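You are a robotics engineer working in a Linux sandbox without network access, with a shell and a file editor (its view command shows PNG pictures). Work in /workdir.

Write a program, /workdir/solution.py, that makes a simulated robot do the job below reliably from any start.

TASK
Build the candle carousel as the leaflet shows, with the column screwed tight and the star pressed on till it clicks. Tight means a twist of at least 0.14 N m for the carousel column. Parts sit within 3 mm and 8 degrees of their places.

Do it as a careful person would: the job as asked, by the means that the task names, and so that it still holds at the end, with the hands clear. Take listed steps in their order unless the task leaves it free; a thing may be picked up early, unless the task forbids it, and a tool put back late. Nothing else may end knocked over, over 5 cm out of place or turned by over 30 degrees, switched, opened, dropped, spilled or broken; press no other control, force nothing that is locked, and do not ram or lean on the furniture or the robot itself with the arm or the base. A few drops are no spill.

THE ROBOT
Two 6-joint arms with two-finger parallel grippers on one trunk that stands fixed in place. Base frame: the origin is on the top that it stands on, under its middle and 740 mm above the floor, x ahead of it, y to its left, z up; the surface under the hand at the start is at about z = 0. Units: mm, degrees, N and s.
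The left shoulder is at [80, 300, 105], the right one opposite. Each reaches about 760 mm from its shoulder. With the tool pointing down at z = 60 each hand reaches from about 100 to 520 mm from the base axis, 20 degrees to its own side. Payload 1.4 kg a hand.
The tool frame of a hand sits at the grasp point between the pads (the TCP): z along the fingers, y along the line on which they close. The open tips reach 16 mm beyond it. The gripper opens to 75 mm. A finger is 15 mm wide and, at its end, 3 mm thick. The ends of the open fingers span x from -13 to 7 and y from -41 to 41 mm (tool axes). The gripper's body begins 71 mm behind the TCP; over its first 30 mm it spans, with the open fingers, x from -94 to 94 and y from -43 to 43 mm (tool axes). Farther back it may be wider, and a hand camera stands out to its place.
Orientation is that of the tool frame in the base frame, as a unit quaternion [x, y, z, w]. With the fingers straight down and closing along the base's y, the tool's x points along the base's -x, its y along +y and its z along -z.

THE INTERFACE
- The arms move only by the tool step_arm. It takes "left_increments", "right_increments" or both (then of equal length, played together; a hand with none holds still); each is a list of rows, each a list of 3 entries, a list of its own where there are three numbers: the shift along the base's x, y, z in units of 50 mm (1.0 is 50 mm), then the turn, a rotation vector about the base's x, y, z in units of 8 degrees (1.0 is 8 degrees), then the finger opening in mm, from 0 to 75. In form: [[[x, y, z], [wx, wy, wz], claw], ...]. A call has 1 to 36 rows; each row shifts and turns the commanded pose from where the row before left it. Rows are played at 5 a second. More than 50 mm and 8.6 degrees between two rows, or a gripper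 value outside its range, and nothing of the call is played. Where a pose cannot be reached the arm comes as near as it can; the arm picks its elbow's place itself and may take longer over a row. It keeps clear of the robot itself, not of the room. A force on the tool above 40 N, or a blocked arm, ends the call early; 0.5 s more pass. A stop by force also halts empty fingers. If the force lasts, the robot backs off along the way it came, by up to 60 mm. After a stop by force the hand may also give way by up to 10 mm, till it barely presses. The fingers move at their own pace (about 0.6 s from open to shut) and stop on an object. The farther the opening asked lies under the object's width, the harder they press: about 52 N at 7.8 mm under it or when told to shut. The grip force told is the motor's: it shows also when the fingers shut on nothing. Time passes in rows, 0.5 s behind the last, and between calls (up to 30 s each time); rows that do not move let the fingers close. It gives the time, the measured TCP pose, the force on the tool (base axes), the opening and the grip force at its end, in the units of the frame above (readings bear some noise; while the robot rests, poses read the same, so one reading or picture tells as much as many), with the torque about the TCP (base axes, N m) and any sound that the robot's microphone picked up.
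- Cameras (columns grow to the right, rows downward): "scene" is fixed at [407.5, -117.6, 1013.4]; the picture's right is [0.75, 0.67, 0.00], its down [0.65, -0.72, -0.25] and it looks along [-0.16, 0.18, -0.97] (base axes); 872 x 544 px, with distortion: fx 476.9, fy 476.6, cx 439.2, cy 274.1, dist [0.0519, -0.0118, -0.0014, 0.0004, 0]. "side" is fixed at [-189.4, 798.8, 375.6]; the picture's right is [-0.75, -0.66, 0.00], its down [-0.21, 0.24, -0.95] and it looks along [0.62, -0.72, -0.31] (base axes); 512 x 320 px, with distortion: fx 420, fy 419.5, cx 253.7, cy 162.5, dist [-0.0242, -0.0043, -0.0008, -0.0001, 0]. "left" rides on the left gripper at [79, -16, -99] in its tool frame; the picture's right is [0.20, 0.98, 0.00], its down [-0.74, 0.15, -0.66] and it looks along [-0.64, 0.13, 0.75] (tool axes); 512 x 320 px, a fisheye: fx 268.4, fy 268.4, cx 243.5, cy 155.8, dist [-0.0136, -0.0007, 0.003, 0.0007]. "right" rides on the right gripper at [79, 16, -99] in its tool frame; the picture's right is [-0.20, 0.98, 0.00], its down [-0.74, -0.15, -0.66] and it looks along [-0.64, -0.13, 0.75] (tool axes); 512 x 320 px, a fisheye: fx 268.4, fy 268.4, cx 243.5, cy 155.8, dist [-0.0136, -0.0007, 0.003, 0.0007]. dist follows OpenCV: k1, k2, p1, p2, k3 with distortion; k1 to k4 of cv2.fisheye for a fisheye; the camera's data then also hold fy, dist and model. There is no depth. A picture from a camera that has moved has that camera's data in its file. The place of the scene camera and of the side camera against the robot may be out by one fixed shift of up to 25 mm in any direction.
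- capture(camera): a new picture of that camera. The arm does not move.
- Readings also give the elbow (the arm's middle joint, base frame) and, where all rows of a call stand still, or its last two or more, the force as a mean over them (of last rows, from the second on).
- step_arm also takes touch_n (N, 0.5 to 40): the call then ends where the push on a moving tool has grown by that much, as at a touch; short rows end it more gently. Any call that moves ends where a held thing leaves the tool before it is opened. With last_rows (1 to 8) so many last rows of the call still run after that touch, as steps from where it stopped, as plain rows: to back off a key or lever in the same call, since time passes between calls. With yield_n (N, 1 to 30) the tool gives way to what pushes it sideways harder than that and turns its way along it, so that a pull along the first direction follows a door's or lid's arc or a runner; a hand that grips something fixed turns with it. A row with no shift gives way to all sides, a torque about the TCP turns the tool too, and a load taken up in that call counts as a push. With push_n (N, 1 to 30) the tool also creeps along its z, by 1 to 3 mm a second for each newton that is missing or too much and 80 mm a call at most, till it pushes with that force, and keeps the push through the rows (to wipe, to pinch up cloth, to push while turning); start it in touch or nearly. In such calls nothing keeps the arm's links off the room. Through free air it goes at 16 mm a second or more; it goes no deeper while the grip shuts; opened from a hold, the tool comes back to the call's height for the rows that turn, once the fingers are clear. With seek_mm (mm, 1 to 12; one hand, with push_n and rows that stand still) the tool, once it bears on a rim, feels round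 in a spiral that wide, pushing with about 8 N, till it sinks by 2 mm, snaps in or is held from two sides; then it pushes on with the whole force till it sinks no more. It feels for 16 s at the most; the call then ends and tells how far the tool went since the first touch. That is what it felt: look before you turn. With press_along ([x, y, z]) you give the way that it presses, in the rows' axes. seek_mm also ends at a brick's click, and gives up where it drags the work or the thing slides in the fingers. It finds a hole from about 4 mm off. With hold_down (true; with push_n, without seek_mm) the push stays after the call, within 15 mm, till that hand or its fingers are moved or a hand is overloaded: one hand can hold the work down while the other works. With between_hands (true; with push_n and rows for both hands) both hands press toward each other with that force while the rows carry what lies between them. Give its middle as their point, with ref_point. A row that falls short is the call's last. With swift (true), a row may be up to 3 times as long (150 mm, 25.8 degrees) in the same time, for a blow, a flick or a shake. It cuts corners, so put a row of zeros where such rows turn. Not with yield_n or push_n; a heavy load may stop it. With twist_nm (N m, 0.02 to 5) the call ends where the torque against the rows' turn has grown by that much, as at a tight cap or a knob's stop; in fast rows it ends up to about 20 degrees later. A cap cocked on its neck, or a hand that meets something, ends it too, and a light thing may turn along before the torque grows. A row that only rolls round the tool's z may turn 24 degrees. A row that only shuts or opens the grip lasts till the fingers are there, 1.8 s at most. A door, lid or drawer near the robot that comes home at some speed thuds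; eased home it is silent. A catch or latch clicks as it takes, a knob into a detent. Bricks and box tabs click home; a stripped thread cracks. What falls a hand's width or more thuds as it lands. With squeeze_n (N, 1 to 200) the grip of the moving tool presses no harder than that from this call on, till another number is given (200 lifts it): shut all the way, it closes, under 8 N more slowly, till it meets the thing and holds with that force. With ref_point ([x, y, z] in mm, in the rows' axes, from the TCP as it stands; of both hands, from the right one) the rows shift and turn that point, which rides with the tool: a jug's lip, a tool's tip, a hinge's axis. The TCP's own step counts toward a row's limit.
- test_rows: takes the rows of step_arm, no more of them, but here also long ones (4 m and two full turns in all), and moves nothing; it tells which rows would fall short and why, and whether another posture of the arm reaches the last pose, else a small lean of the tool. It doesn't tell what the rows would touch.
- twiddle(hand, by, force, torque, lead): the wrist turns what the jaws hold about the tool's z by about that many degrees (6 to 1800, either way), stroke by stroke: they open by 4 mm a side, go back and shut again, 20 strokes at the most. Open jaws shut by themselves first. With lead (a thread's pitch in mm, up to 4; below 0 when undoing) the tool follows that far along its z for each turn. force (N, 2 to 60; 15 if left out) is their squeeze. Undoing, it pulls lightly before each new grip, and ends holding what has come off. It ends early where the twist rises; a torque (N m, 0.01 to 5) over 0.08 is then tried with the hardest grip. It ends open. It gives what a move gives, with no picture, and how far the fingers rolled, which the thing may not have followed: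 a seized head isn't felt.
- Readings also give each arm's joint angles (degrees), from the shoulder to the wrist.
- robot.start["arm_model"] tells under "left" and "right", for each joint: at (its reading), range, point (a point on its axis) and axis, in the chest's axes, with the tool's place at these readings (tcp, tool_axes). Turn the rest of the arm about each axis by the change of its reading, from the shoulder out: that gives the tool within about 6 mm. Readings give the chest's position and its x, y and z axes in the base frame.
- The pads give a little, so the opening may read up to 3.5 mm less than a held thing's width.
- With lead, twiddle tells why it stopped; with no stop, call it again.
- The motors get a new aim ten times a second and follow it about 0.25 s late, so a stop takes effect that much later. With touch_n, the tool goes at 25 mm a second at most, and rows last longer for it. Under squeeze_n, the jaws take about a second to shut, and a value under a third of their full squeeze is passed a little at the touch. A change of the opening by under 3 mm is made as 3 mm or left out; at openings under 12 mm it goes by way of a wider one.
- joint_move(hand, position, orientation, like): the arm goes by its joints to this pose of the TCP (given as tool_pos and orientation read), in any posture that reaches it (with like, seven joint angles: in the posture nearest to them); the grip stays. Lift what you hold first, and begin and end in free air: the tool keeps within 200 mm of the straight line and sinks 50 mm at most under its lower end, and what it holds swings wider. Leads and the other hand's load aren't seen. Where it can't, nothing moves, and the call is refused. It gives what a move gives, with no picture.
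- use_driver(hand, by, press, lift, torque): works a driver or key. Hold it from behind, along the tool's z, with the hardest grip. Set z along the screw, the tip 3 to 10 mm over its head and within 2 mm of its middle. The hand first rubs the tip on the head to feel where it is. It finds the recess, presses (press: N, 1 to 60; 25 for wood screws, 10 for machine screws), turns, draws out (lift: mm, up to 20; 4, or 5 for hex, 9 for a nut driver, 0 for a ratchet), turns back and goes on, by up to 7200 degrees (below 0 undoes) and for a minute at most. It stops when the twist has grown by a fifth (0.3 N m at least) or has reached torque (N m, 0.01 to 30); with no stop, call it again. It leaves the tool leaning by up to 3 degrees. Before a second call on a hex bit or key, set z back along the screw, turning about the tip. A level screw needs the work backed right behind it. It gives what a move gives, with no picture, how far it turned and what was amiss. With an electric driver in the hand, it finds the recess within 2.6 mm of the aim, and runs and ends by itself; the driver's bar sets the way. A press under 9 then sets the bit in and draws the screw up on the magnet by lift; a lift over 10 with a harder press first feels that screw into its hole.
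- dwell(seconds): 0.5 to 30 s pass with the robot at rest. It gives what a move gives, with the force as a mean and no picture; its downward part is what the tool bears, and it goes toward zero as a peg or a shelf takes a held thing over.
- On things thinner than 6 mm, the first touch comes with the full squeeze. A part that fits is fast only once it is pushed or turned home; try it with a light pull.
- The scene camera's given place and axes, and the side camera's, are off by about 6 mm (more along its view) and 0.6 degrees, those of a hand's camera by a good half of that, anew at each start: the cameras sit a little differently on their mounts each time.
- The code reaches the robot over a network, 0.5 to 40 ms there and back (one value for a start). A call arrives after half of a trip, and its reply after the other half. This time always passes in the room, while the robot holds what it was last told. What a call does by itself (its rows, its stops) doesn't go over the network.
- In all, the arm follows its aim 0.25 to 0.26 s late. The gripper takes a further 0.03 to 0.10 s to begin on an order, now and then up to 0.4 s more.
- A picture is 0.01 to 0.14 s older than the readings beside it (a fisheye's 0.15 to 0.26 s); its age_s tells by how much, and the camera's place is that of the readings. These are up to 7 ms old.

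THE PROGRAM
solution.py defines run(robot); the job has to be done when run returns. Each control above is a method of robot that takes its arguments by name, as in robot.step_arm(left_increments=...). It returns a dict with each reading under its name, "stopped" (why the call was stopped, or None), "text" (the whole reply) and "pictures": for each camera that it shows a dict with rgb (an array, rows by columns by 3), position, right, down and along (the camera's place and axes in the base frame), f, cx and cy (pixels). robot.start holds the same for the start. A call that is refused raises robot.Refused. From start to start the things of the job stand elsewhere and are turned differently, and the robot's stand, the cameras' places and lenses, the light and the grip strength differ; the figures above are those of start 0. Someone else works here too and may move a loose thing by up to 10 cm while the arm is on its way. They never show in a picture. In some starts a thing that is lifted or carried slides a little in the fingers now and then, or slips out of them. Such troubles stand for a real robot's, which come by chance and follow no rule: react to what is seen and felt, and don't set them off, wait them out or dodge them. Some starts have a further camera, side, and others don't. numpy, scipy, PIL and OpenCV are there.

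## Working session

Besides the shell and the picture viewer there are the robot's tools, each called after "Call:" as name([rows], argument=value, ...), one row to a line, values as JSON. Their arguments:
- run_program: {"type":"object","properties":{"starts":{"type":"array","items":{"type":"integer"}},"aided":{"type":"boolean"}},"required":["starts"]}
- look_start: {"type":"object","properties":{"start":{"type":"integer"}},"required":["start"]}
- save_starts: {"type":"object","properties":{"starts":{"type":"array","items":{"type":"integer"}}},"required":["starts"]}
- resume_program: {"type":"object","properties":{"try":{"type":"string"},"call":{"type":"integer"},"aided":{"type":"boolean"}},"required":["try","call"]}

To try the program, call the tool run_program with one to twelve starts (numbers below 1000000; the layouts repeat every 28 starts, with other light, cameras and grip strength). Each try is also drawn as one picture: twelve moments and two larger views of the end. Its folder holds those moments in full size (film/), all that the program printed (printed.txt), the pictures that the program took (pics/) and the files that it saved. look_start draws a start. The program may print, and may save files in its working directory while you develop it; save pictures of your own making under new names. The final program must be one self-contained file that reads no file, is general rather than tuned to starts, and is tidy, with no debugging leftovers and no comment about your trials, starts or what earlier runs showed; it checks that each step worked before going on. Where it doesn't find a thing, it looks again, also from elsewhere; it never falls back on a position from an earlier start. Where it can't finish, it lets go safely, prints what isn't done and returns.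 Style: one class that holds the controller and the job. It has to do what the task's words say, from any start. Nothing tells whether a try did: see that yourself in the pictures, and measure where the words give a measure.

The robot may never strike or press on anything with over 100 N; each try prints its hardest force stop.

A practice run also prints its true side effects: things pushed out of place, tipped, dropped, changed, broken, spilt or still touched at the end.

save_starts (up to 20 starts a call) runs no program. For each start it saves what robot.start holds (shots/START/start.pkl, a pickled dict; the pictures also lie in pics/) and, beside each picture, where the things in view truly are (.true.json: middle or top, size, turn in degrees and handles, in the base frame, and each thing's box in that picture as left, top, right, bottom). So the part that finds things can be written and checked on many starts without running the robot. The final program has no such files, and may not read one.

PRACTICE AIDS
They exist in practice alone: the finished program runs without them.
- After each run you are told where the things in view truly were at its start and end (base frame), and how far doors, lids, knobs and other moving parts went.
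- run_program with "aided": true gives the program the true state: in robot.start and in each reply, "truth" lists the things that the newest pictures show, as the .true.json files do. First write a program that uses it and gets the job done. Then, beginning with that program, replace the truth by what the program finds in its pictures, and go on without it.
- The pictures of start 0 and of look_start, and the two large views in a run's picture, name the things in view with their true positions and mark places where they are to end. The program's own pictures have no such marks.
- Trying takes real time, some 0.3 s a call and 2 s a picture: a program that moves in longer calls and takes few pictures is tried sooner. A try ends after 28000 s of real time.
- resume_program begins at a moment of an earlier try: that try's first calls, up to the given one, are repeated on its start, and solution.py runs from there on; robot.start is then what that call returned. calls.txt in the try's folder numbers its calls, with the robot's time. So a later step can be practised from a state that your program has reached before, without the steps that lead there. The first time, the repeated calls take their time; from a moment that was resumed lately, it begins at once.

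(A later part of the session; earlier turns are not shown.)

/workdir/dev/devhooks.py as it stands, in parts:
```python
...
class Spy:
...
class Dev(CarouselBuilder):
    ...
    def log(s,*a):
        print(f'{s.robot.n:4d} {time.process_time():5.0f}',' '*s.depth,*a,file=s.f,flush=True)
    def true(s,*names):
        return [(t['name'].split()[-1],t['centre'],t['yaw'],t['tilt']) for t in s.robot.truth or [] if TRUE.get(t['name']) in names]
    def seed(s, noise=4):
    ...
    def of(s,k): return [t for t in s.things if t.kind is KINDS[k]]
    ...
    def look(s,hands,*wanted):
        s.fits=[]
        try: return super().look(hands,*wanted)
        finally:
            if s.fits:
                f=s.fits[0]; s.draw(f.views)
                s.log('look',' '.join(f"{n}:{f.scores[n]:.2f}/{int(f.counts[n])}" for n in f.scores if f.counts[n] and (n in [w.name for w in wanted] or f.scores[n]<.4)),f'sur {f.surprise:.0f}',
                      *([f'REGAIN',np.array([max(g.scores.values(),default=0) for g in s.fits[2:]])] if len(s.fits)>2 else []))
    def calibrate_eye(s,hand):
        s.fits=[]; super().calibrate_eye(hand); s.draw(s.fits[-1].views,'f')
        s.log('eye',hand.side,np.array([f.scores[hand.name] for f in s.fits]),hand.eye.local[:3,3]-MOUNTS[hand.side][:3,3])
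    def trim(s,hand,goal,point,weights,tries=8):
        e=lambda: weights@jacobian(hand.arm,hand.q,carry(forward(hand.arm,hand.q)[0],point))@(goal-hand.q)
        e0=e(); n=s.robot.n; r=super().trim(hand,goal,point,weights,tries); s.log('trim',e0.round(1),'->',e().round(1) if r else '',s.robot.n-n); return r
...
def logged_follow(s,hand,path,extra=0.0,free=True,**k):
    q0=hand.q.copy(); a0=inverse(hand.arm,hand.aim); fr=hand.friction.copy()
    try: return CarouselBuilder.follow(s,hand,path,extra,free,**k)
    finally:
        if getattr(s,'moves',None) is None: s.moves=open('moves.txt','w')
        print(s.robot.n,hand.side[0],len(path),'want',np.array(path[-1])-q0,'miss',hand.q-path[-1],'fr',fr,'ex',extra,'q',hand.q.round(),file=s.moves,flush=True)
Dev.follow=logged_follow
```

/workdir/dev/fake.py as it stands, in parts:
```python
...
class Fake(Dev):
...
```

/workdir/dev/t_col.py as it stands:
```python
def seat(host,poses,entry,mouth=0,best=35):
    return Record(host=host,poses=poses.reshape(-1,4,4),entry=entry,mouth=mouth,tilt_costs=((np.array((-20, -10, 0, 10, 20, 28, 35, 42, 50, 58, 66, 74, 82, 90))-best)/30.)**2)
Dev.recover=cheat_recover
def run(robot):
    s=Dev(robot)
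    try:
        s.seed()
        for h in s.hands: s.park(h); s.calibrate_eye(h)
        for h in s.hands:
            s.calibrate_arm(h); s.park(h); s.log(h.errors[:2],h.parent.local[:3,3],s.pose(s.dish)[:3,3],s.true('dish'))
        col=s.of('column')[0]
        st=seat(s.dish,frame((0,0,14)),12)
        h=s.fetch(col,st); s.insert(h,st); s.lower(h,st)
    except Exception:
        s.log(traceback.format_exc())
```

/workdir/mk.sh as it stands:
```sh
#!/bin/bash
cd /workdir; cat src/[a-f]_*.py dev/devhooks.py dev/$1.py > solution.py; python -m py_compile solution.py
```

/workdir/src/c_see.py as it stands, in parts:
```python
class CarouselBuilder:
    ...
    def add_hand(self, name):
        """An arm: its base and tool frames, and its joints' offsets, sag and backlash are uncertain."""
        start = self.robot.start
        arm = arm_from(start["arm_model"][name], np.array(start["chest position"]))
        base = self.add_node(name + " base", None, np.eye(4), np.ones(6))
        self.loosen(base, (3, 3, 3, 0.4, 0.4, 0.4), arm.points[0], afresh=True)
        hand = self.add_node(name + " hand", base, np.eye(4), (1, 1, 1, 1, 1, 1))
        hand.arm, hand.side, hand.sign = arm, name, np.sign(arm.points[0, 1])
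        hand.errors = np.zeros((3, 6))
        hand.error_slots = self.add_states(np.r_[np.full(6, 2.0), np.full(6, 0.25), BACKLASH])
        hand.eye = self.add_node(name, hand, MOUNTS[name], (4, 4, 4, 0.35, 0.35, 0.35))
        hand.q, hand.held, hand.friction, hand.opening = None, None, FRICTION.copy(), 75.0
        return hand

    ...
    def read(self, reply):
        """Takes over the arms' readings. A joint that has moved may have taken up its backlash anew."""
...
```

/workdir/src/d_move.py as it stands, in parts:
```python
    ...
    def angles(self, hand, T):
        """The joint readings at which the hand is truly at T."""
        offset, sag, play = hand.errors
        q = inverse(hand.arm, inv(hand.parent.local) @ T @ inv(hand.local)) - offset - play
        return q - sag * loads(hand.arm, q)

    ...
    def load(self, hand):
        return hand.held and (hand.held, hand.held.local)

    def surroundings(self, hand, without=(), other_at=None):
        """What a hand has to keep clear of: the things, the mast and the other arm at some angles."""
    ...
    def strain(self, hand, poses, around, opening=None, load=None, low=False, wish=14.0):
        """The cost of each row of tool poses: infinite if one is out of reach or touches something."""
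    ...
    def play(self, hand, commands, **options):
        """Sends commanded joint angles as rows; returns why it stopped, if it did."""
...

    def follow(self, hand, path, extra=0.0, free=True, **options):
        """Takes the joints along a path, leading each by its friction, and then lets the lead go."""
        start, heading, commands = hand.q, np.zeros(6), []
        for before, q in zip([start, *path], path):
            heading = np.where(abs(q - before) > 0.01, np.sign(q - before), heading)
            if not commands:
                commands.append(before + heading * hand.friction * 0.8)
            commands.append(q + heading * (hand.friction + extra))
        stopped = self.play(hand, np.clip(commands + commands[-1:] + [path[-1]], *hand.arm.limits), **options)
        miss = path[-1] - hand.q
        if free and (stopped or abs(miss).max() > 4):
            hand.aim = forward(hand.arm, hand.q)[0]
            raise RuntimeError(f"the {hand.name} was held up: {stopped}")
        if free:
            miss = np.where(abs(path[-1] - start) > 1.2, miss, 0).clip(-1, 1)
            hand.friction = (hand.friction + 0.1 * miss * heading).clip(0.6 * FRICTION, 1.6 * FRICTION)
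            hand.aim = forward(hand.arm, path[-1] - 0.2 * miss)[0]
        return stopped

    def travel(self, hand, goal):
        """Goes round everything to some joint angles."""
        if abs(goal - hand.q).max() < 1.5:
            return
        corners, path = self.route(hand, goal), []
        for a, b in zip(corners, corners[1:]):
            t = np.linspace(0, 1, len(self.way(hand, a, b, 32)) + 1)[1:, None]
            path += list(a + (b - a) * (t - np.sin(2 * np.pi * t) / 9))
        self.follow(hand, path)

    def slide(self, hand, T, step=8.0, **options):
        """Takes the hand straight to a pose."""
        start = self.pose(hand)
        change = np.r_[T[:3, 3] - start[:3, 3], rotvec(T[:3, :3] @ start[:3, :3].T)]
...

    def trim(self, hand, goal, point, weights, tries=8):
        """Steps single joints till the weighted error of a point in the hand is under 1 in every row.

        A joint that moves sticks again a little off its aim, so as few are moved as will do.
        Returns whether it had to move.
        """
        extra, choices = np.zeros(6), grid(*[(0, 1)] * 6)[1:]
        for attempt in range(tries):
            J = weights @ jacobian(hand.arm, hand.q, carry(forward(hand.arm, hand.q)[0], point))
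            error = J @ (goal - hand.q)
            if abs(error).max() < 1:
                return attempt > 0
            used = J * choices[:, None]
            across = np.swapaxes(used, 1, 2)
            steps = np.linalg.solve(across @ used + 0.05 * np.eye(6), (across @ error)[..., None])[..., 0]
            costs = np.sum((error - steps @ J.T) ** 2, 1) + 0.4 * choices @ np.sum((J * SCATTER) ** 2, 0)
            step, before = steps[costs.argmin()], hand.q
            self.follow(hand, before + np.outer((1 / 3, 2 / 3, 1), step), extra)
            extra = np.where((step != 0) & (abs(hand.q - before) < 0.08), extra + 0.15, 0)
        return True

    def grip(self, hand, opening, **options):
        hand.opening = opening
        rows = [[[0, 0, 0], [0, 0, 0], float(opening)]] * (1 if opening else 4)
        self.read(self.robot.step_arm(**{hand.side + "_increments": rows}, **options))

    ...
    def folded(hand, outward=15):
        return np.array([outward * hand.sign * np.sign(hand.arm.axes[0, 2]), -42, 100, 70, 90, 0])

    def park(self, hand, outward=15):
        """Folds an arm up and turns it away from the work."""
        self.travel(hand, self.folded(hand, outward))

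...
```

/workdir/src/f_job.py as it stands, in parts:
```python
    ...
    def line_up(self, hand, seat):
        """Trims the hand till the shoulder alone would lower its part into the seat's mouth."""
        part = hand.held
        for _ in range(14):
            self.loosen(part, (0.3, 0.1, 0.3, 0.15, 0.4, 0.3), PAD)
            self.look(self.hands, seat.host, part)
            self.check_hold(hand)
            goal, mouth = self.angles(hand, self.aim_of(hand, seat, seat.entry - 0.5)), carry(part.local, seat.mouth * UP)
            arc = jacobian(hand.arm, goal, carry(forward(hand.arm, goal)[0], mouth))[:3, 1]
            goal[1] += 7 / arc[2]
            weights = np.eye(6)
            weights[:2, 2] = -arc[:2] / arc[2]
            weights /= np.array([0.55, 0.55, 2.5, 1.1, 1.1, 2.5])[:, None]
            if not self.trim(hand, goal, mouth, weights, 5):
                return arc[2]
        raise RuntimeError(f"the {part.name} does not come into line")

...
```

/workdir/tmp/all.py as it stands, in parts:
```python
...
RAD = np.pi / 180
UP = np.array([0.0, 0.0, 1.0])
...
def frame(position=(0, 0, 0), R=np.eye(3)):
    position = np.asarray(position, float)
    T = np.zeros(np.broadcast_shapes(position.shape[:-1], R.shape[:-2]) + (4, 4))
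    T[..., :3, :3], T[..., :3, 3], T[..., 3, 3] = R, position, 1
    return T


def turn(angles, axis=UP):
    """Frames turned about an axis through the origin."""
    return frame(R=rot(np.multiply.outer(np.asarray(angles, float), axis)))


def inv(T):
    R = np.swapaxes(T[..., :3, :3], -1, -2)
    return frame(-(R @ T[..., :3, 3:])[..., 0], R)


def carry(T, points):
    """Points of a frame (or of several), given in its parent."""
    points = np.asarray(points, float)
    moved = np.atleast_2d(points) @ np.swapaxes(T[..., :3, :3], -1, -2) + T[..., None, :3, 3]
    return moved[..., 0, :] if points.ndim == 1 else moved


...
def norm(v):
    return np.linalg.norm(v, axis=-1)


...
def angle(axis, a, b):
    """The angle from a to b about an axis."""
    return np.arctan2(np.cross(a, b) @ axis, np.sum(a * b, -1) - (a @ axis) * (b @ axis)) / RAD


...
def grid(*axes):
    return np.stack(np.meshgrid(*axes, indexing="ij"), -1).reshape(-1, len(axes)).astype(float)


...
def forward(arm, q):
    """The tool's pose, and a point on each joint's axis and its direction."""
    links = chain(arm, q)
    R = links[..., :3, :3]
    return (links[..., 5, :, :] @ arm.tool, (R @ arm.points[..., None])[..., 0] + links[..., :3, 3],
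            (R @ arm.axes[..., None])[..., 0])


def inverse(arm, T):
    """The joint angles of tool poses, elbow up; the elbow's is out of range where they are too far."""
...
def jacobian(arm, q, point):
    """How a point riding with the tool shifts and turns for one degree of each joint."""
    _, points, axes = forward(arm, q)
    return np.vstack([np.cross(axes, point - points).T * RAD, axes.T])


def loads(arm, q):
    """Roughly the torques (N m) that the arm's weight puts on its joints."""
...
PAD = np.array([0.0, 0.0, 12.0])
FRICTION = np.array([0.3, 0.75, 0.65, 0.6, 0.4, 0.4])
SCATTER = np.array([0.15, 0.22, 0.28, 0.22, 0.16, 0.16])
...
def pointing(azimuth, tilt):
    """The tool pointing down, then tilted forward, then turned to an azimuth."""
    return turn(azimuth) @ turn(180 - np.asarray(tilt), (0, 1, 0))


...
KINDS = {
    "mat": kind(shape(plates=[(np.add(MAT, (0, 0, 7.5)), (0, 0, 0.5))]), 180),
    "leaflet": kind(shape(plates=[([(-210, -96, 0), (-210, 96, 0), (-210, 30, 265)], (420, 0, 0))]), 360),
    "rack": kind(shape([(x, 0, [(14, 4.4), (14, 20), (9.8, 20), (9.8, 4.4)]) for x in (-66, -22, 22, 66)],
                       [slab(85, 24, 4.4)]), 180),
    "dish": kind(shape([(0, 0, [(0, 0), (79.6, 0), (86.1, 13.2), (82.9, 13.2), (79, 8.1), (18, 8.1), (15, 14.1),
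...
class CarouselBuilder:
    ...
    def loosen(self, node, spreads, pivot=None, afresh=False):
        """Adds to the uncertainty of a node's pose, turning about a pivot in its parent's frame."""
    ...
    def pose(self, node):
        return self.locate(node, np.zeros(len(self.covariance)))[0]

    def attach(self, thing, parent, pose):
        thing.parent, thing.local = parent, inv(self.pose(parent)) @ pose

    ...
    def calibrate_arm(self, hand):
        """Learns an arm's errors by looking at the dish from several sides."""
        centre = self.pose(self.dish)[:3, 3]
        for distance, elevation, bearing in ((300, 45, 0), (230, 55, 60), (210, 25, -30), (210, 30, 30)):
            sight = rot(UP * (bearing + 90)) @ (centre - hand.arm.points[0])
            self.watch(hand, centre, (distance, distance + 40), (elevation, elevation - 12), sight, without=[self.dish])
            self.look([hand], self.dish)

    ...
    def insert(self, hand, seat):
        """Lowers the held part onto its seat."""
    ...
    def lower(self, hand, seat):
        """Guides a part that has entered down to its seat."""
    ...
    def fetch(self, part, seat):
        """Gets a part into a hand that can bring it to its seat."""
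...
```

```bash
cd /workdir && cat > dev/plot.py <<'E'
import numpy as np, cv2
def plot(panels, out='/workdir/tmp/a.png', cols=3, W=420, H=260):
    ims=[]
    for title,series in panels:
        im=np.full((H,W,3),255,np.uint8)
        xs=np.concatenate([np.asarray(s[0],float) for s in series]); ys=np.concatenate([np.asarray(s[1],float) for s in series])
        x0,x1,y0,y1=xs.min(),xs.max()+1e-9,ys.min(),ys.max()+1e-9
        f=lambda x,y:(int(35+(x-x0)/(x1-x0)*(W-45)),int(H-20-(y-y0)/(y1-y0)*(H-40)))
        if y0<0<y1: cv2.line(im,f(x0,0),f(x1,0),(200,200,200),1)
        for k,s in enumerate(series):
            c=[(200,0,0),(0,0,220),(0,150,0),(150,0,150),(0,150,200),(0,0,0)][k%6]; P=[f(x,y) for x,y in zip(s[0],s[1])]
            for p in P: cv2.circle(im,p,2,c,-1)
            if len(s)<3:
                for a,b in zip(P,P[1:]): cv2.line(im,a,b,c,1,cv2.LINE_AA)
        for t,p in((title,(40,12)),(f'{y1:.2f}',(0,22)),(f'{y0:.2f}',(0,H-20)),(f'{x0:.1f}',(30,H-4)),(f'{x1:.1f}',(W-45,H-4))): cv2.putText(im,t,p,0,.38,(0,0,0),1,cv2.LINE_AA)
        ims.append(im)
    while len(ims)%cols: ims.append(np.full((H,W,3),255,np.uint8))
    cv2.imwrite(out,np.vstack([np.hstack(ims[i:i+cols]) for i in range(0,len(ims),cols)]))
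E
python - <<'E'
import sys,pickle; sys.path.insert(0,'/workdir/dev')
from plot import *
o=pickle.load(open('/workdir/runs/007_start12/steps.pkl','rb'))
P=[]
for h in('left','right'):
    r=[x for x in o if x[0]==h]; c=np.array([x[2] for x in r]); q=np.array([x[3] for x in r])
    for j in range(6): P.append((f'{h} J{j+1} q vs cmd',[(c[:76,j]-c[0,j],q[:76,j]-c[0,j])]))
plot(P,cols=3,H=220)
E
```

```text
(no output)
```

View /workdir/tmp/a.png

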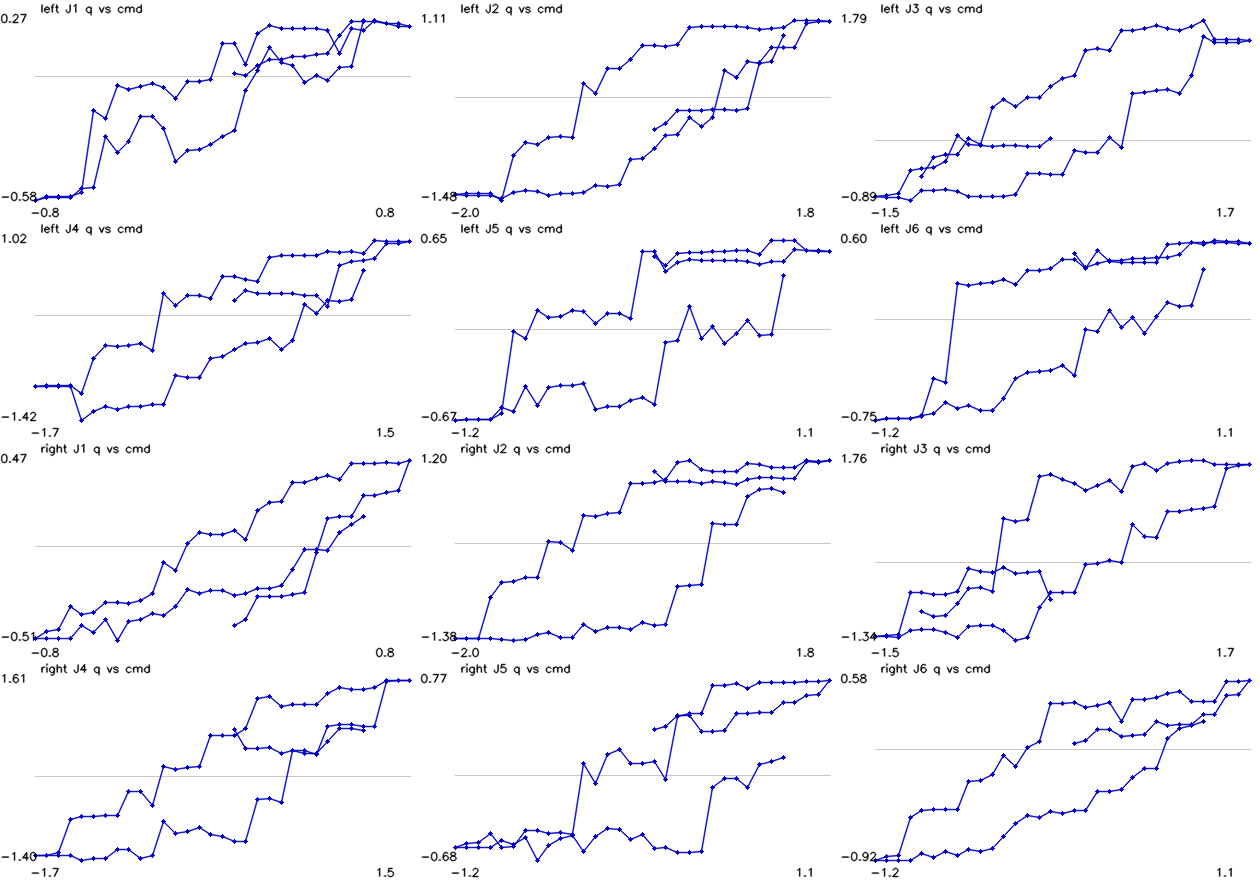

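```bash
cd /workdir && python - <<'E'
p='src/d_move.py'; s=open(p).read()
a=s.index("    def follow(self"); b=s.index("    def travel(self")
s=s[:a]+'''    def follow(self, hand, path, extra=0.0, free=True, **options):
        """Takes the joints along a path, leading each by its sag and friction, and then lets the lead go."""
        start, path = hand.q, np.array([hand.q, *path])
        offset, sag, friction = hand.lag.T
        rests = path - offset - sag * loads(hand.arm, path)
        heading, commands = np.zeros(6), []
        for step, rest in zip(np.diff(path, axis=0), rests[1:]):
            heading = np.where(abs(step) > 0.01, np.sign(step), heading)
            if not commands:
                commands.append(rests[0] + heading * friction * 0.8)
            commands.append(rest + heading * (friction + extra))
        stopped = self.play(hand, np.clip(commands + [commands[-1], rests[-1]], *hand.arm.limits), **options)
        miss = hand.q - path[-1]
        if free and (stopped or abs(miss).max() > 4):
            raise RuntimeError(f"the {hand.name} was held up: {stopped}")
        if free:
            self.learn_lag(hand, path[-1] - start, heading, miss - heading * extra)
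        return stopped

    @staticmethod
    def learn_lag(hand, moved, heading, miss):
        """Updates each joint's offset, sag and friction from how far it came to rest off its aim."""
        hand.lag_doubt[:, 0, 0] += min(0.008 * norm(moved), 0.3) ** 2 + 0.05 ** 2
        hand.lag_doubt[:, 2, 2] += min(0.002 * norm(moved), 0.05) ** 2
        H = np.c_[np.ones(6), hand.loads, -heading]
        PH = np.einsum("jab,jb->ja", hand.lag_doubt, H)
        gain = PH / (np.sum(PH * H, 1) + SCATTER ** 2)[:, None] * (abs(moved) > 0.3)[:, None]
        hand.lag += gain * miss.clip(-1.2, 1.2)[:, None]
        hand.lag_doubt -= gain[:, :, None] * PH[:, None]
        hand.lag[:, 0] += 0.4 * miss * (heading == 0)

'''+s[b:]
a=s.index("    def trim(self"); b=s.index("    def grip(self")
s=s[:a]+'''    def trim(self, hand, goal, point, weights, tries=8):
        """Steps single joints till the weighted error of a point in the hand is under 1 in every row.

        A joint moves in jumps and sticks again a little off its aim, so as few are moved as will do.
        Returns whether it had to move.
        """
        extra, choices = np.zeros(6), grid(*[(0, 1)] * 6)[1:]
        for attempt in range(tries):
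            J = weights @ jacobian(hand.arm, hand.q, carry(forward(hand.arm, hand.q)[0], point))
            error = J @ (goal - hand.q)
            if abs(error).max() < 1:
                return attempt > 0
            used = J * choices[:, None]
            across = np.swapaxes(used, 1, 2)
            steps = np.linalg.solve(across @ used + 0.05 * np.eye(6), (across @ error)[..., None])[..., 0]
            steps = np.sign(steps) * np.maximum(abs(steps), 0.32) * choices
            costs = np.sum((error - steps @ J.T) ** 2, 1) + 0.4 * choices @ np.sum((J * SCATTER) ** 2, 0)
            step, before = steps[costs.argmin()], hand.q
            self.follow(hand, before + np.outer((1 / 2, 1), step), extra)
            extra = np.where((step != 0) & ((hand.q - before) * np.sign(step) < 0.1), extra + 0.12, 0)
        return True

'''+s[b:]
open(p,'w').write(s)
p='src/c_see.py'; s=open(p).read()
s=s.replace("""        hand.q, hand.held, hand.friction, hand.opening = None, None, FRICTION.copy(), 75.0
""","""        hand.lag = np.c_[np.zeros((6, 2)), FRICTION]
        hand.lag_doubt = np.tile(np.diag(np.square((0.5, 0.15, 0.15))), (6, 1, 1))
        hand.q, hand.held, hand.opening = None, None, 75.0
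""")
open(p,'w').write(s)
p='src/f_job.py'; s=open(p).read()
s=s.replace("np.array([0.55, 0.55, 2.5, 1.1, 1.1, 2.5])","np.array([0.75, 0.75, 2.5, 1.4, 1.4, 2.5])").replace("mouth, weights, 5)","mouth, weights, 10)")
open(p,'w').write(s)
p='dev/devhooks.py'; s=open(p).read()
s=s.replace("a0=inverse(hand.arm,hand.aim); fr=hand.friction.copy()","fr=hand.lag.copy()").replace("'fr',fr,'ex',extra,'q',hand.q.round()","'b',fr[:,0]+fr[:,1]*hand.loads,'f',fr[:,2],'ex',np.max(extra)")
open(p,'w').write(s)
E
./mk.sh t_col
```

```text
(no output)
```

Call:
run_program(starts=[0,9], aided=true)

```text
start 0: the program ran to its end; ended at 120 s after 87 calls; force stops 0; side effects: chime column is still touched; picture: runs/011_start0/film.png
truly, at the start (base frame, mm): carousel dish middle [316.0, 99.0, 21.0], turned -78.0 degrees; short red candle middle [270.0, 416.0, 51.0], turned -90.0 degrees; short red candle middle [270.0, 372.0, 51.0], turned -90.0 degrees; short red candle middle [270.0, 328.0, 51.0], turned -90.0 degrees; short red candle middle [270.0, 284.0, 51.0], turned -90.0 degrees; bell yoke middle [259.0, -118.0, 23.0], turned -17.0 degrees; chime bell middle [216.0, -197.0, 20.0], turned 78.0 degrees; chime bell middle [374.0, -283.0, 20.0], turned -86.0 degrees; carousel collar middle [379.0, 306.0, 19.0], turned 54.0 degrees; vane wheel middle [496.0, -212.0, 19.0], turned 115.0 degrees; carousel column middle [430.0, -45.0, 97.0], turned -90.0 degrees; top star middle [328.0, 465.0, 15.0], turned -45.0 degrees; candle rack middle [270.0, 350.0, 18.0], turned -90.0 degrees; carousel leaflet middle [600.0, 301.0, 133.0], turned -89.0 degrees; blue prep board middle [340.0, 100.0, 4.0], turned -90.0 degrees
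truly, at the end (base frame, mm): carousel dish middle [316.0, 99.0, 21.0], turned -78.0 degrees; short red candle middle [270.0, 416.0, 51.0], turned -90.0 degrees; short red candle middle [270.0, 372.0, 51.0], turned -90.0 degrees; short red candle middle [270.0, 328.0, 51.0], turned -90.0 degrees; short red candle middle [270.0, 284.0, 51.0], turned -90.0 degrees; bell yoke middle [259.0, -118.0, 23.0], turned -17.0 degrees; chime bell middle [216.0, -197.0, 20.0], turned 78.0 degrees; chime bell middle [374.0, -283.0, 20.0], turned -86.0 degrees; carousel collar middle [379.0, 306.0, 19.0], turned 54.0 degrees; vane wheel middle [496.0, -212.0, 19.0], turned 115.0 degrees; carousel column middle [316.0, 99.0, 115.0], turned -65.0 degrees; top star middle [328.0, 465.0, 15.0], turned -45.0 degrees; blue prep board middle [340.0, 100.0, 4.0], turned -90.0 degrees; candle rack middle [270.0, 350.0, 18.0], turned -90.0 degrees; carousel leaflet middle [600.0, 301.0, 133.0], turned -89.0 degrees

start 9: the program ran to its end; ended at 109 s after 78 calls; force stops 0; side effects: chime column is still touched; picture: runs/011_start9/film.png
truly, at the start (base frame, mm): carousel dish middle [290.0, 150.0, 21.0], turned -90.0 degrees; short red candle middle [220.0, 466.0, 51.0], turned -90.0 degrees; short red candle middle [220.0, 422.0, 51.0], turned -90.0 degrees; short red candle middle [220.0, 378.0, 51.0], turned -90.0 degrees; short red candle middle [220.0, 334.0, 51.0], turned -90.0 degrees; bell yoke middle [134.0, -11.0, 22.0], turned -154.0 degrees; chime bell middle [157.0, -238.0, 20.0], turned 51.0 degrees; chime bell middle [265.0, 8.0, 20.0], turned -30.0 degrees; carousel collar middle [384.0, 308.0, 19.0], turned -91.0 degrees;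 vane wheel middle [362.0, -192.0, 20.0], turned -164.0 degrees; carousel column middle [380.0, 5.0, 97.0], turned -90.0 degrees; top star middle [326.0, 312.0, 15.0], turned 89.0 degrees; carousel leaflet middle [550.0, 377.0, 133.0], turned -89.0 degrees; blue prep board middle [290.0, 150.0, 4.0], turned -90.0 degrees; candle rack middle [220.0, 400.0, 18.0], turned -90.0 degrees
truly, at the end (base frame, mm): carousel dish middle [290.0, 150.0, 21.0], turned -90.0 degrees; short red candle middle [220.0, 466.0, 51.0], turned -90.0 degrees; short red candle middle [220.0, 422.0, 51.0], turned -90.0 degrees; short red candle middle [220.0, 378.0, 51.0], turned -90.0 degrees; short red candle middle [220.0, 334.0, 51.0], turned -90.0 degrees; bell yoke middle [134.0, -11.0, 22.0], turned -154.0 degrees; chime bell middle [157.0, -238.0, 20.0], turned 51.0 degrees; chime bell middle [265.0, 8.0, 20.0], turned -30.0 degrees; carousel collar middle [384.0, 308.0, 19.0], turned -91.0 degrees; vane wheel middle [362.0, -192.0, 20.0], turned -164.0 degrees; carousel column middle [290.0, 150.0, 115.0], turned -77.0 degrees; top star middle [326.0, 312.0, 15.0], turned 89.0 degrees; blue prep board middle [290.0, 150.0, 4.0], turned -90.0 degrees; candle rack middle [220.0, 400.0, 18.0], turned -90.0 degrees; carousel leaflet middle [550.0, 377.0, 133.0], turned -89.0 degrees
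```

```bash
cd /workdir && for s in 0 9; do sed -n '/> insert/,$p' runs/011_start$s/log.txt | cut -c1-170 | sed "s/\[('column'//" ; done
```

```text
  38     4  > insert right hand
  40     4   look dish:0.66/1764 sur 3
  43     5   look dish:0.64/889 column:0.63/271 star:0.08/7 sur 6
  47     5   trim [ 0.7  9.8 -0.5  1.3 -0.7 -0. ] -> [ 0.5  0.8 -0.1  0.9 -0.6 -0.5] 4
  49     5   look dish:0.65/855 column:0.65/264 star:0.27/9 sur 2
  58     5   trim [-0.3  1.5 -0.1  1.  -0.6 -0. ] -> [-0.4 -1.  -0.1  0.5 -0.4  0.1] 9
  60     6   look dish:0.67/845 column:0.64/265 star:0.17/9 sur 1
  60     6   trim [-1.  -0.5 -0.3  0.6 -0.4 -0. ] ->  0
  60     6   offset [-0.7  1.9 19.2] tilt [-0.  0.] F [ 1.2  1.2 -1.1] , [317.0, 101.0, 130.0], -63.0, 0)]
  63     6   look dish:0.63/872 column:0.66/288 star:0.08/6 sur 3
  63     6   offset [-0.3 -0.7  4.5] tilt [-0.1  0.4] F [-0.5 -1.6  0. ] , [316.0, 99.0, 116.0], -63.0, 0)]
  63     6  > lower right hand
  63     6   offset [-0.3 -0.7  4.5] tilt [-0.1  0.4] F [-0.5 -1.6  0. ] , [316.0, 99.0, 116.0], -63.0, 0)]
  66     7   look dish:0.67/861 column:0.63/284 star:0.13/6 sur 2
  66     7   offset [-0.1 -0.4  4.2] tilt [0.1 0.1] F [ 1.  -0.2  3.3] , [316.0, 99.0, 115.0], -63.0, 0)]
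  69     7   look dish:0.66/850 column:0.64/282 star:0.10/6 sur 2
  69     7   offset [ 0.  -0.4  4.2] tilt [0.1 0.1] F [1.  1.  2.1] , [316.0, 99.0, 115.0], -63.0, 0)]
  72     7   look dish:0.67/835 column:0.64/283 star:0.11/6 sur 1
  72     7   offset [ 0.4 -0.2  4.2] tilt [0.1 0.1] F [-0.8 -1.4 -0.5] , [316.0, 99.0, 115.0], -63.0, 0)]
  75     8   look dish:0.65/812 column:0.63/281 sur 2
  75     8   offset [ 0.3 -0.2  4.2] tilt [0.1 0.1] F [1.2 2.3 4.4] , [316.0, 99.0, 115.0], -64.0, 0)]
  78     8   look dish:0.66/809 column:0.65/284 sur 2
  78     8   offset [ 0.1 -0.3  4.2] tilt [0.1 0.2] F [ 1.1 -0.1  1.1] , [316.0, 99.0, 115.0], -64.0, 0)]
  81     8   look dish:0.66/800 column:0.65/283 sur 1
  81     8   offset [ 0.1 -0.3  4.2] tilt [0.1 0.2] F [1.  0.6 2.4] , [316.0, 99.0, 115.0], -65.0, 0)]
  84     9   look dish:0.65/788 column:0.63/282 sur 1
  84     9   offset [-0.  -0.3  4.2] tilt [0.1 0.2] F [ 0.  -0.2  2. ] , [316.0, 99.0, 115.0], -65.0, 0)]
  87     9   look dish:0.67/770 column:0.63/282 sur 1
  38     6  > insert right hand
  40     6   look dish:0.52/1662 candle 3:0.34/33 sur 5
  43     7   look dish:0.49/846 column:0.57/296 yoke:0.38/134 wheel:0.40/105 sur 13
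  46     7   trim [ 8.8 11.6 -1.   1.5 -0.9 -0. ] -> [-0.1 -0.6  0.3  1.  -0.3  0.1] 3
  48     7   look dish:0.51/775 column:0.60/285 yoke:0.37/134 sur 4
  49     7   trim [-1.2 -2.4  0.1  0.8 -0.2 -0. ] -> [-0.1 -0.6  0.1  0.8 -0.2 -0. ] 1
  51     8   look dish:0.51/782 column:0.58/288 yoke:0.38/134 sur 4
  51     8   trim [ 0.  -0.3  0.   0.8 -0.3 -0. ] ->  0
  51     8   offset [-1.1  0.8 18.5] tilt [-0.4  0.2] F [-1.9 -4.2 -5.2] , [290.0, 152.0, 130.0], -75.0, 0)]
  54     8   look dish:0.44/848 column:0.58/302 sur 4
  54     8   offset [ 0.4 -0.2  5. ] tilt [-1.   0.8] F [-0.4 -0.9 -0.7] , [290.0, 151.0, 116.0], -75.0, 1)]
  54     8  > lower right hand
  54     8   offset [ 0.4 -0.2  5. ] tilt [-1.   0.8] F [-0.4 -0.9 -0.7] , [290.0, 151.0, 116.0], -75.0, 1)]
  57     8   look dish:0.53/830 column:0.57/307 sur 3
  57     8   offset [0.9 0.  4. ] tilt [-0.1  0.3] F [2.3 3.6 3.8] , [290.0, 150.0, 115.0], -75.0, 0)]
  60     9   look dish:0.53/807 column:0.57/308 sur 3
  60     9   offset [ 1.2 -0.1  4. ] tilt [-0.1  0.5] F [0.3 1.8 3.3] , [290.0, 150.0, 115.0], -75.0, 0)]
  63     9   look dish:0.51/793 column:0.59/308 sur 2
  63     9   offset [ 1.3 -0.   3.9] tilt [-0.   0.4] F [2.3 2.9 2.8] , [290.0, 150.0, 115.0], -75.0, 0)]
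  66     9   look dish:0.52/775 column:0.57/308 sur 1
  66     9   offset [ 0.9 -0.1  4. ] tilt [0.  0.4] F [1.  0.8 0.8] , [290.0, 150.0, 115.0], -75.0, 0)]
  69    10   look dish:0.52/750 column:0.58/306 sur 1
  69    10   offset [ 0.9 -0.1  4. ] tilt [0.  0.3] F [1.  2.  2.7] , [290.0, 150.0, 115.0], -76.0, 0)]
  72    10   look dish:0.50/751 column:0.59/305 wheel:0.35/110 sur 1
  72    10   offset [ 1.1 -0.3  4. ] tilt [0.  0.5] F [1.5 0.2 1.1] , [290.0, 150.0, 115.0], -76.0, 0)]
  75    10   look dish:0.52/750 column:0.60/303 sur 1
  75    10   offset [ 1.1 -0.2  3.9] tilt [0.  0.5] F [0.7 0.2 4. ] , [290.0, 150.0, 115.0], -77.0, 0)]
  78    11   look dish:0.51/751 column:0.62/304 sur 1
```

```bash
cd /workdir && cat >> dev/devhooks.py <<'E'
def checkpoint(s,tag,**kw):
    names={id(v):k for k,v in KINDS.items()}
    class P(pickle.Pickler):
        def persistent_id(self,o): return names.get(id(o))
    with open(f'state_{tag}.pkl','wb') as f: P(f).dump(({k:v for k,v in s.__dict__.items() if k not in('robot','f','moves','fits','views')},kw,s.robot.n))
    s.log('CHECKPOINT',tag,'call',s.robot.n)
def restore(robot,path):
    class U(pickle.Unpickler):
        def persistent_load(self,k): return KINDS[k]
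    s=Dev.__new__(Dev); d,kw,n=U(open(path,'rb')).load(); s.__dict__.update(d); s.f=open('log.txt','w'); os.makedirs('ov',exist_ok=True); s.robot=Spy(robot,s); s.robot.n=n; s.depth=0
    return s,kw
Dev.checkpoint=checkpoint
E
cat > dev/t_screw.py <<'E'
Dev.recover=cheat_recover
def spans(s,hand,part,height):
    T=s.pose(part); around=s.surroundings(hand,[part]); best=None
    towards=T[:3,3]-hand.arm.points[0]; bearing=np.arctan2(towards[1],towards[0])/RAD
    az=bearing+np.arange(-90,91,10)
    for tilt in (20,28,35,42,50):
        tools=frame(carry(T,height*UP))@pointing(az,tilt)@frame(-PAD)
        c=s.strain(hand,tools[:,None],around,30)
        s.log(tilt,c.round(1))
    return bearing
def run(robot):
    s=Dev(robot)
    try:
        s.seed()
        for h in s.hands: s.park(h); s.calibrate_eye(h)
        for h in s.hands:
            s.calibrate_arm(h); s.park(h)
        col=s.of('column')[0]
        st=seat(s.dish,frame((0,0,18)),8)
        h=s.fetch(col,st); s.insert(h,st); s.lower(h,st)
        s.checkpoint('col',h=h,st=st)
        spans(s,h,col,115); spans(s,h,col,75)
    except Exception:
        s.log(traceback.format_exc())
E
./mk.sh t_screw
```

```text
(no output)
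```

Call:
run_program(starts=[0], aided=true)

```text
start 0: the program ran to its end; ended at 56 s after 28 calls; force stops 0; side effects: none; picture: runs/012_start0/film.png
truly, at the start (base frame, mm): carousel dish middle [316.0, 99.0, 21.0], turned -78.0 degrees; short red candle middle [270.0, 416.0, 51.0], turned -90.0 degrees; short red candle middle [270.0, 372.0, 51.0], turned -90.0 degrees; short red candle middle [270.0, 328.0, 51.0], turned -90.0 degrees; short red candle middle [270.0, 284.0, 51.0], turned -90.0 degrees; bell yoke middle [259.0, -118.0, 23.0], turned -17.0 degrees; chime bell middle [216.0, -197.0, 20.0], turned 78.0 degrees; chime bell middle [374.0, -283.0, 20.0], turned -86.0 degrees; carousel collar middle [379.0, 306.0, 19.0], turned 54.0 degrees; vane wheel middle [496.0, -212.0, 19.0], turned 115.0 degrees; carousel column middle [430.0, -45.0, 97.0], turned -90.0 degrees; top star middle [328.0, 465.0, 15.0], turned -45.0 degrees; candle rack middle [270.0, 350.0, 18.0], turned -90.0 degrees; carousel leaflet middle [600.0, 301.0, 133.0], turned -89.0 degrees; blue prep board middle [340.0, 100.0, 4.0], turned -90.0 degrees
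truly, at the end (base frame, mm): carousel dish middle [316.0, 99.0, 21.0], turned -78.0 degrees; short red candle middle [270.0, 416.0, 51.0], turned -90.0 degrees; short red candle middle [270.0, 372.0, 51.0], turned -90.0 degrees; short red candle middle [270.0, 328.0, 51.0], turned -90.0 degrees; short red candle middle [270.0, 284.0, 51.0], turned -90.0 degrees; bell yoke middle [259.0, -118.0, 23.0], turned -17.0 degrees; chime bell middle [216.0, -197.0, 20.0], turned 78.0 degrees; chime bell middle [374.0, -283.0, 20.0], turned -86.0 degrees; carousel collar middle [379.0, 306.0, 19.0], turned 54.0 degrees; vane wheel middle [496.0, -212.0, 19.0], turned 115.0 degrees; carousel column middle [430.0, -45.0, 97.0], turned -90.0 degrees; top star middle [328.0, 465.0, 15.0], turned -45.0 degrees; candle rack middle [270.0, 350.0, 18.0], turned -90.0 degrees; blue prep board middle [340.0, 100.0, 4.0], turned -90.0 degrees; carousel leaflet middle [600.0, 301.0, 133.0], turned -89.0 degrees
```

```bash
cd /workdir && tail -12 runs/012_start0/log.txt | cut -c1-200
```

```text
  18     2   look dish:0.64/922 sur 4
  19     2  > calibrate_arm right hand
  21     2   look dish:0.62/829 wheel:0.30/132 sur 2
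  23     2   look dish:0.65/974 column:0.25/110 sur 2
  25     3   look dish:0.44/861 candle 4:0.36/45 yoke:0.22/259 sur 7
  27     3   look dish:0.63/998 sur 7
  28     3  Traceback (most recent call last):
  File "solution.py", line 1307, in run
    st=seat(s.dish,frame((0,0,18)),8)
       ^^^^
NameError: name 'seat' is not defined. Did you mean: 'set'?
```

```bash
cd /workdir && sed -n '1,2p' dev/t_col.py >> dev/devhooks.py && cat > tmp/t11.py <<'E'
exec(open('/workdir/dev/fake.py').read())
for st in (0,9,5,14,20):
    s=Fake(st,True); s.seed(0)
    for h in s.hands: h.q=s.folded(h); h.loads=loads(h.arm,h.q)
    col=s.of('column')[0]; s.attach(col,s.dish,s.pose(s.dish)@frame((0,0,16))); T=s.pose(col); print(st,T[:3,3])
    for hand in s.hands:
      around=s.surroundings(hand,[col])
      towards=T[:3,3]-hand.arm.points[0]; bearing=np.arctan2(towards[1],towards[0])/RAD
      az=bearing+np.arange(-120,121,10)
      for height,tilts in ((112,(15,20,28,35)),(75,(28,35))):
        out=[]
        for tilt in tilts:
            tools=frame(carry(T,height*UP))@pointing(az,tilt)@frame(-PAD)
            c=s.strain(hand,tools[:,None],around,30)
            out.append(f'{tilt}:'+''.join('.' if not np.isfinite(x) else str(min(int(x),9)) for x in c))
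        print(hand.side[0],int(norm(towards[:2])),height,*out)
E
python tmp/t11.py
```

```text
0 [316.  99.  24.]
l 325 112 15:...2110000000000000112... 20:...2110000000000000112... 28:....11000000000000011.... 35:....21100000000000112....
l 325 75 28:..211100000000000001112.. 35:...2111000000000001112...
r 473 112 15:......................... 20:........210000012........ 28:......2100000000012...... 35:......1000000000001......
r 473 75 28:.....110000000000011..... 35:.....110000000000011.....
9 [290. 150.  24.]
l 274 112 15:...1110000000000000111... 20:...2110000000000000112... 28:....11100000000000111.... 35:....21100000000000112....
l 274 75 28:..211100000000000001112.. 35:...2111000000000001112...
r 505 112 15:......................... 20:......................... 28:........100000001........ 35:.......10000000001.......
r 505 75 28:.......00000000000....... 35:......1000000000001......
5 [311. 113.  24.]
l 313 112 15:...2110000000000000112... 20:...2110000000000000112... 28:....11000000000000011.... 35:....21100000000000112....
l 313 75 28:..211100000000000001112.. 35:...2111000000000001112...
r 483 112 15:......................... 20:..........10001.......... 28:.......10000000001....... 35:......1000000000001......
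r 483 75 28:......1000000000001...... 35:.....110000000000011.....
14 [338.  39.  24.]
l 381 112 15:.....110000000000011..... 20:....21100000000000112.... 28:....21100000000000112.... 35:....31100000000000113....
l 381 75 28:...2110000000000000112... 35:...3111000000000001113...
r 438 112 15:........110000011........ 20:......2100000000012...... 28:.....210000000000012..... 35:.....210000000000012.....
r 438 75 28:....21000000000000012.... 35:....21100000000000112....
20 [328. 123.  24.]
l 321 112 15:...2110000000000000112... 20:...2110000000000000112... 28:....11000000000000011.... 35:....21100000000000112....
l 321 75 28:..211100000000000001112.. 35:...2111000000000001112...
r 500 112 15:......................... 20:......................... 28:........000000000........ 35:.......10000000001.......
r 500 75 28:......1000000000001...... 35:......1000000000001......
```

```bash
cd /workdir && cat > dev/t_screw.py <<'E'
Dev.recover=cheat_recover
def circle(s,hand,col,by,down=0,**k):
    T=s.pose(col); t=np.linspace(0,1,int(abs(by)/5)+2)[1:]
    tools=frame(-np.outer(np.minimum(t*4,1)*down,UP))@T@turn(by*t)@inv(T)@s.pose(hand)
    return s.follow(hand,s.angles(hand,tools),**k)
def azimuth(s,hand,col):
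    towards=s.pose(col)[:3,3]-hand.arm.points[0]
    return angle(UP,towards,-s.pose(hand)[:3,0])
def strokes(s,h,st,col,n):
    h.held=None; s.attach(col,s.dish,s.pose(col))
    for k in range(n):
        s.grip(h,28); s.loosen(col,(.3,.3,.3,.3,.3,0.01)); s.loosen(s.dish,(1,1,.05,.1,.1,2))
        circle(s,h,col,50-azimuth(s,h,col))
        s.look(s.hands,s.dish,col)
        towards=s.pose(col)[:3,3]-h.arm.points[0]; bearing=np.arctan2(towards[1],towards[0])/RAD
        grip=inv(s.pose(col))@frame(carry(s.pose(col),114*UP))@pointing(bearing+50,32)@frame(-PAD)
        s.slide(h,s.pose(col)@grip)
        s.trim(h,s.angles(h,s.pose(col)@grip),PAD,np.diag(1/np.array([1.3,1.3,2.5,2,2,2])))
        s.grip(h,0,squeeze_n=200)
        t0=h.torque.copy(); gap=h.gap
        r=circle(s,h,col,-100,4,free=False,twist_nm=0.2)
        s.log('stroke',k,r,'az',round(azimuth(s,h,col)),'gap',gap,'T',t0,h.torque,'F',h.force,'z',col.local[:3,3],s.true('column','dish'))
def run(robot):
    s=Dev(robot)
    try:
        s.seed()
        for h in s.hands: s.park(h); s.calibrate_eye(h)
        for h in s.hands:
            s.calibrate_arm(h); s.park(h)
        col=s.of('column')[0]
        st=seat(s.dish,frame((0,0,18)),8)
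        h=s.fetch(col,st); s.insert(h,st); s.lower(h,st)
        s.checkpoint('col',h=h,st=st)
        strokes(s,h,st,col,16)
    except Exception:
        s.log(traceback.format_exc())
E
./mk.sh t_screw
```

```text
(no output)
```

Call:
run_program(starts=[0], aided=true)

```text
start 0: the program ran to its end; ended at 269 s after 180 calls; force stops 0; side effects: chime column is still touched; picture: runs/013_start0/film.png
truly, at the start (base frame, mm): carousel dish middle [316.0, 99.0, 21.0], turned -78.0 degrees; short red candle middle [270.0, 416.0, 51.0], turned -90.0 degrees; short red candle middle [270.0, 372.0, 51.0], turned -90.0 degrees; short red candle middle [270.0, 328.0, 51.0], turned -90.0 degrees; short red candle middle [270.0, 284.0, 51.0], turned -90.0 degrees; bell yoke middle [259.0, -118.0, 23.0], turned -17.0 degrees; chime bell middle [216.0, -197.0, 20.0], turned 78.0 degrees; chime bell middle [374.0, -283.0, 20.0], turned -86.0 degrees; carousel collar middle [379.0, 306.0, 19.0], turned 54.0 degrees; vane wheel middle [496.0, -212.0, 19.0], turned 115.0 degrees; carousel column middle [430.0, -45.0, 97.0], turned -90.0 degrees; top star middle [328.0, 465.0, 15.0], turned -45.0 degrees; candle rack middle [270.0, 350.0, 18.0], turned -90.0 degrees; carousel leaflet middle [600.0, 301.0, 133.0], turned -89.0 degrees; blue prep board middle [340.0, 100.0, 4.0], turned -90.0 degrees
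truly, at the end (base frame, mm): carousel dish middle [316.0, 99.0, 21.0], turned -78.0 degrees; short red candle middle [270.0, 416.0, 51.0], turned -90.0 degrees; short red candle middle [270.0, 372.0, 51.0], turned -90.0 degrees; short red candle middle [270.0, 328.0, 51.0], turned -90.0 degrees; short red candle middle [270.0, 284.0, 51.0], turned -90.0 degrees; bell yoke middle [259.0, -118.0, 23.0], turned -17.0 degrees; chime bell middle [216.0, -197.0, 20.0], turned 78.0 degrees; chime bell middle [374.0, -283.0, 20.0], turned -86.0 degrees; carousel collar middle [379.0, 306.0, 19.0], turned 54.0 degrees; vane wheel middle [496.0, -212.0, 19.0], turned 115.0 degrees; carousel column middle [316.0, 99.0, 114.0], turned -177.0 degrees; top star middle [328.0, 465.0, 15.0], turned -45.0 degrees; blue prep board middle [340.0, 100.0, 4.0], turned -90.0 degrees; candle rack middle [270.0, 350.0, 18.0], turned -90.0 degrees; carousel leaflet middle [600.0, 301.0, 133.0], turned -89.0 degrees
```

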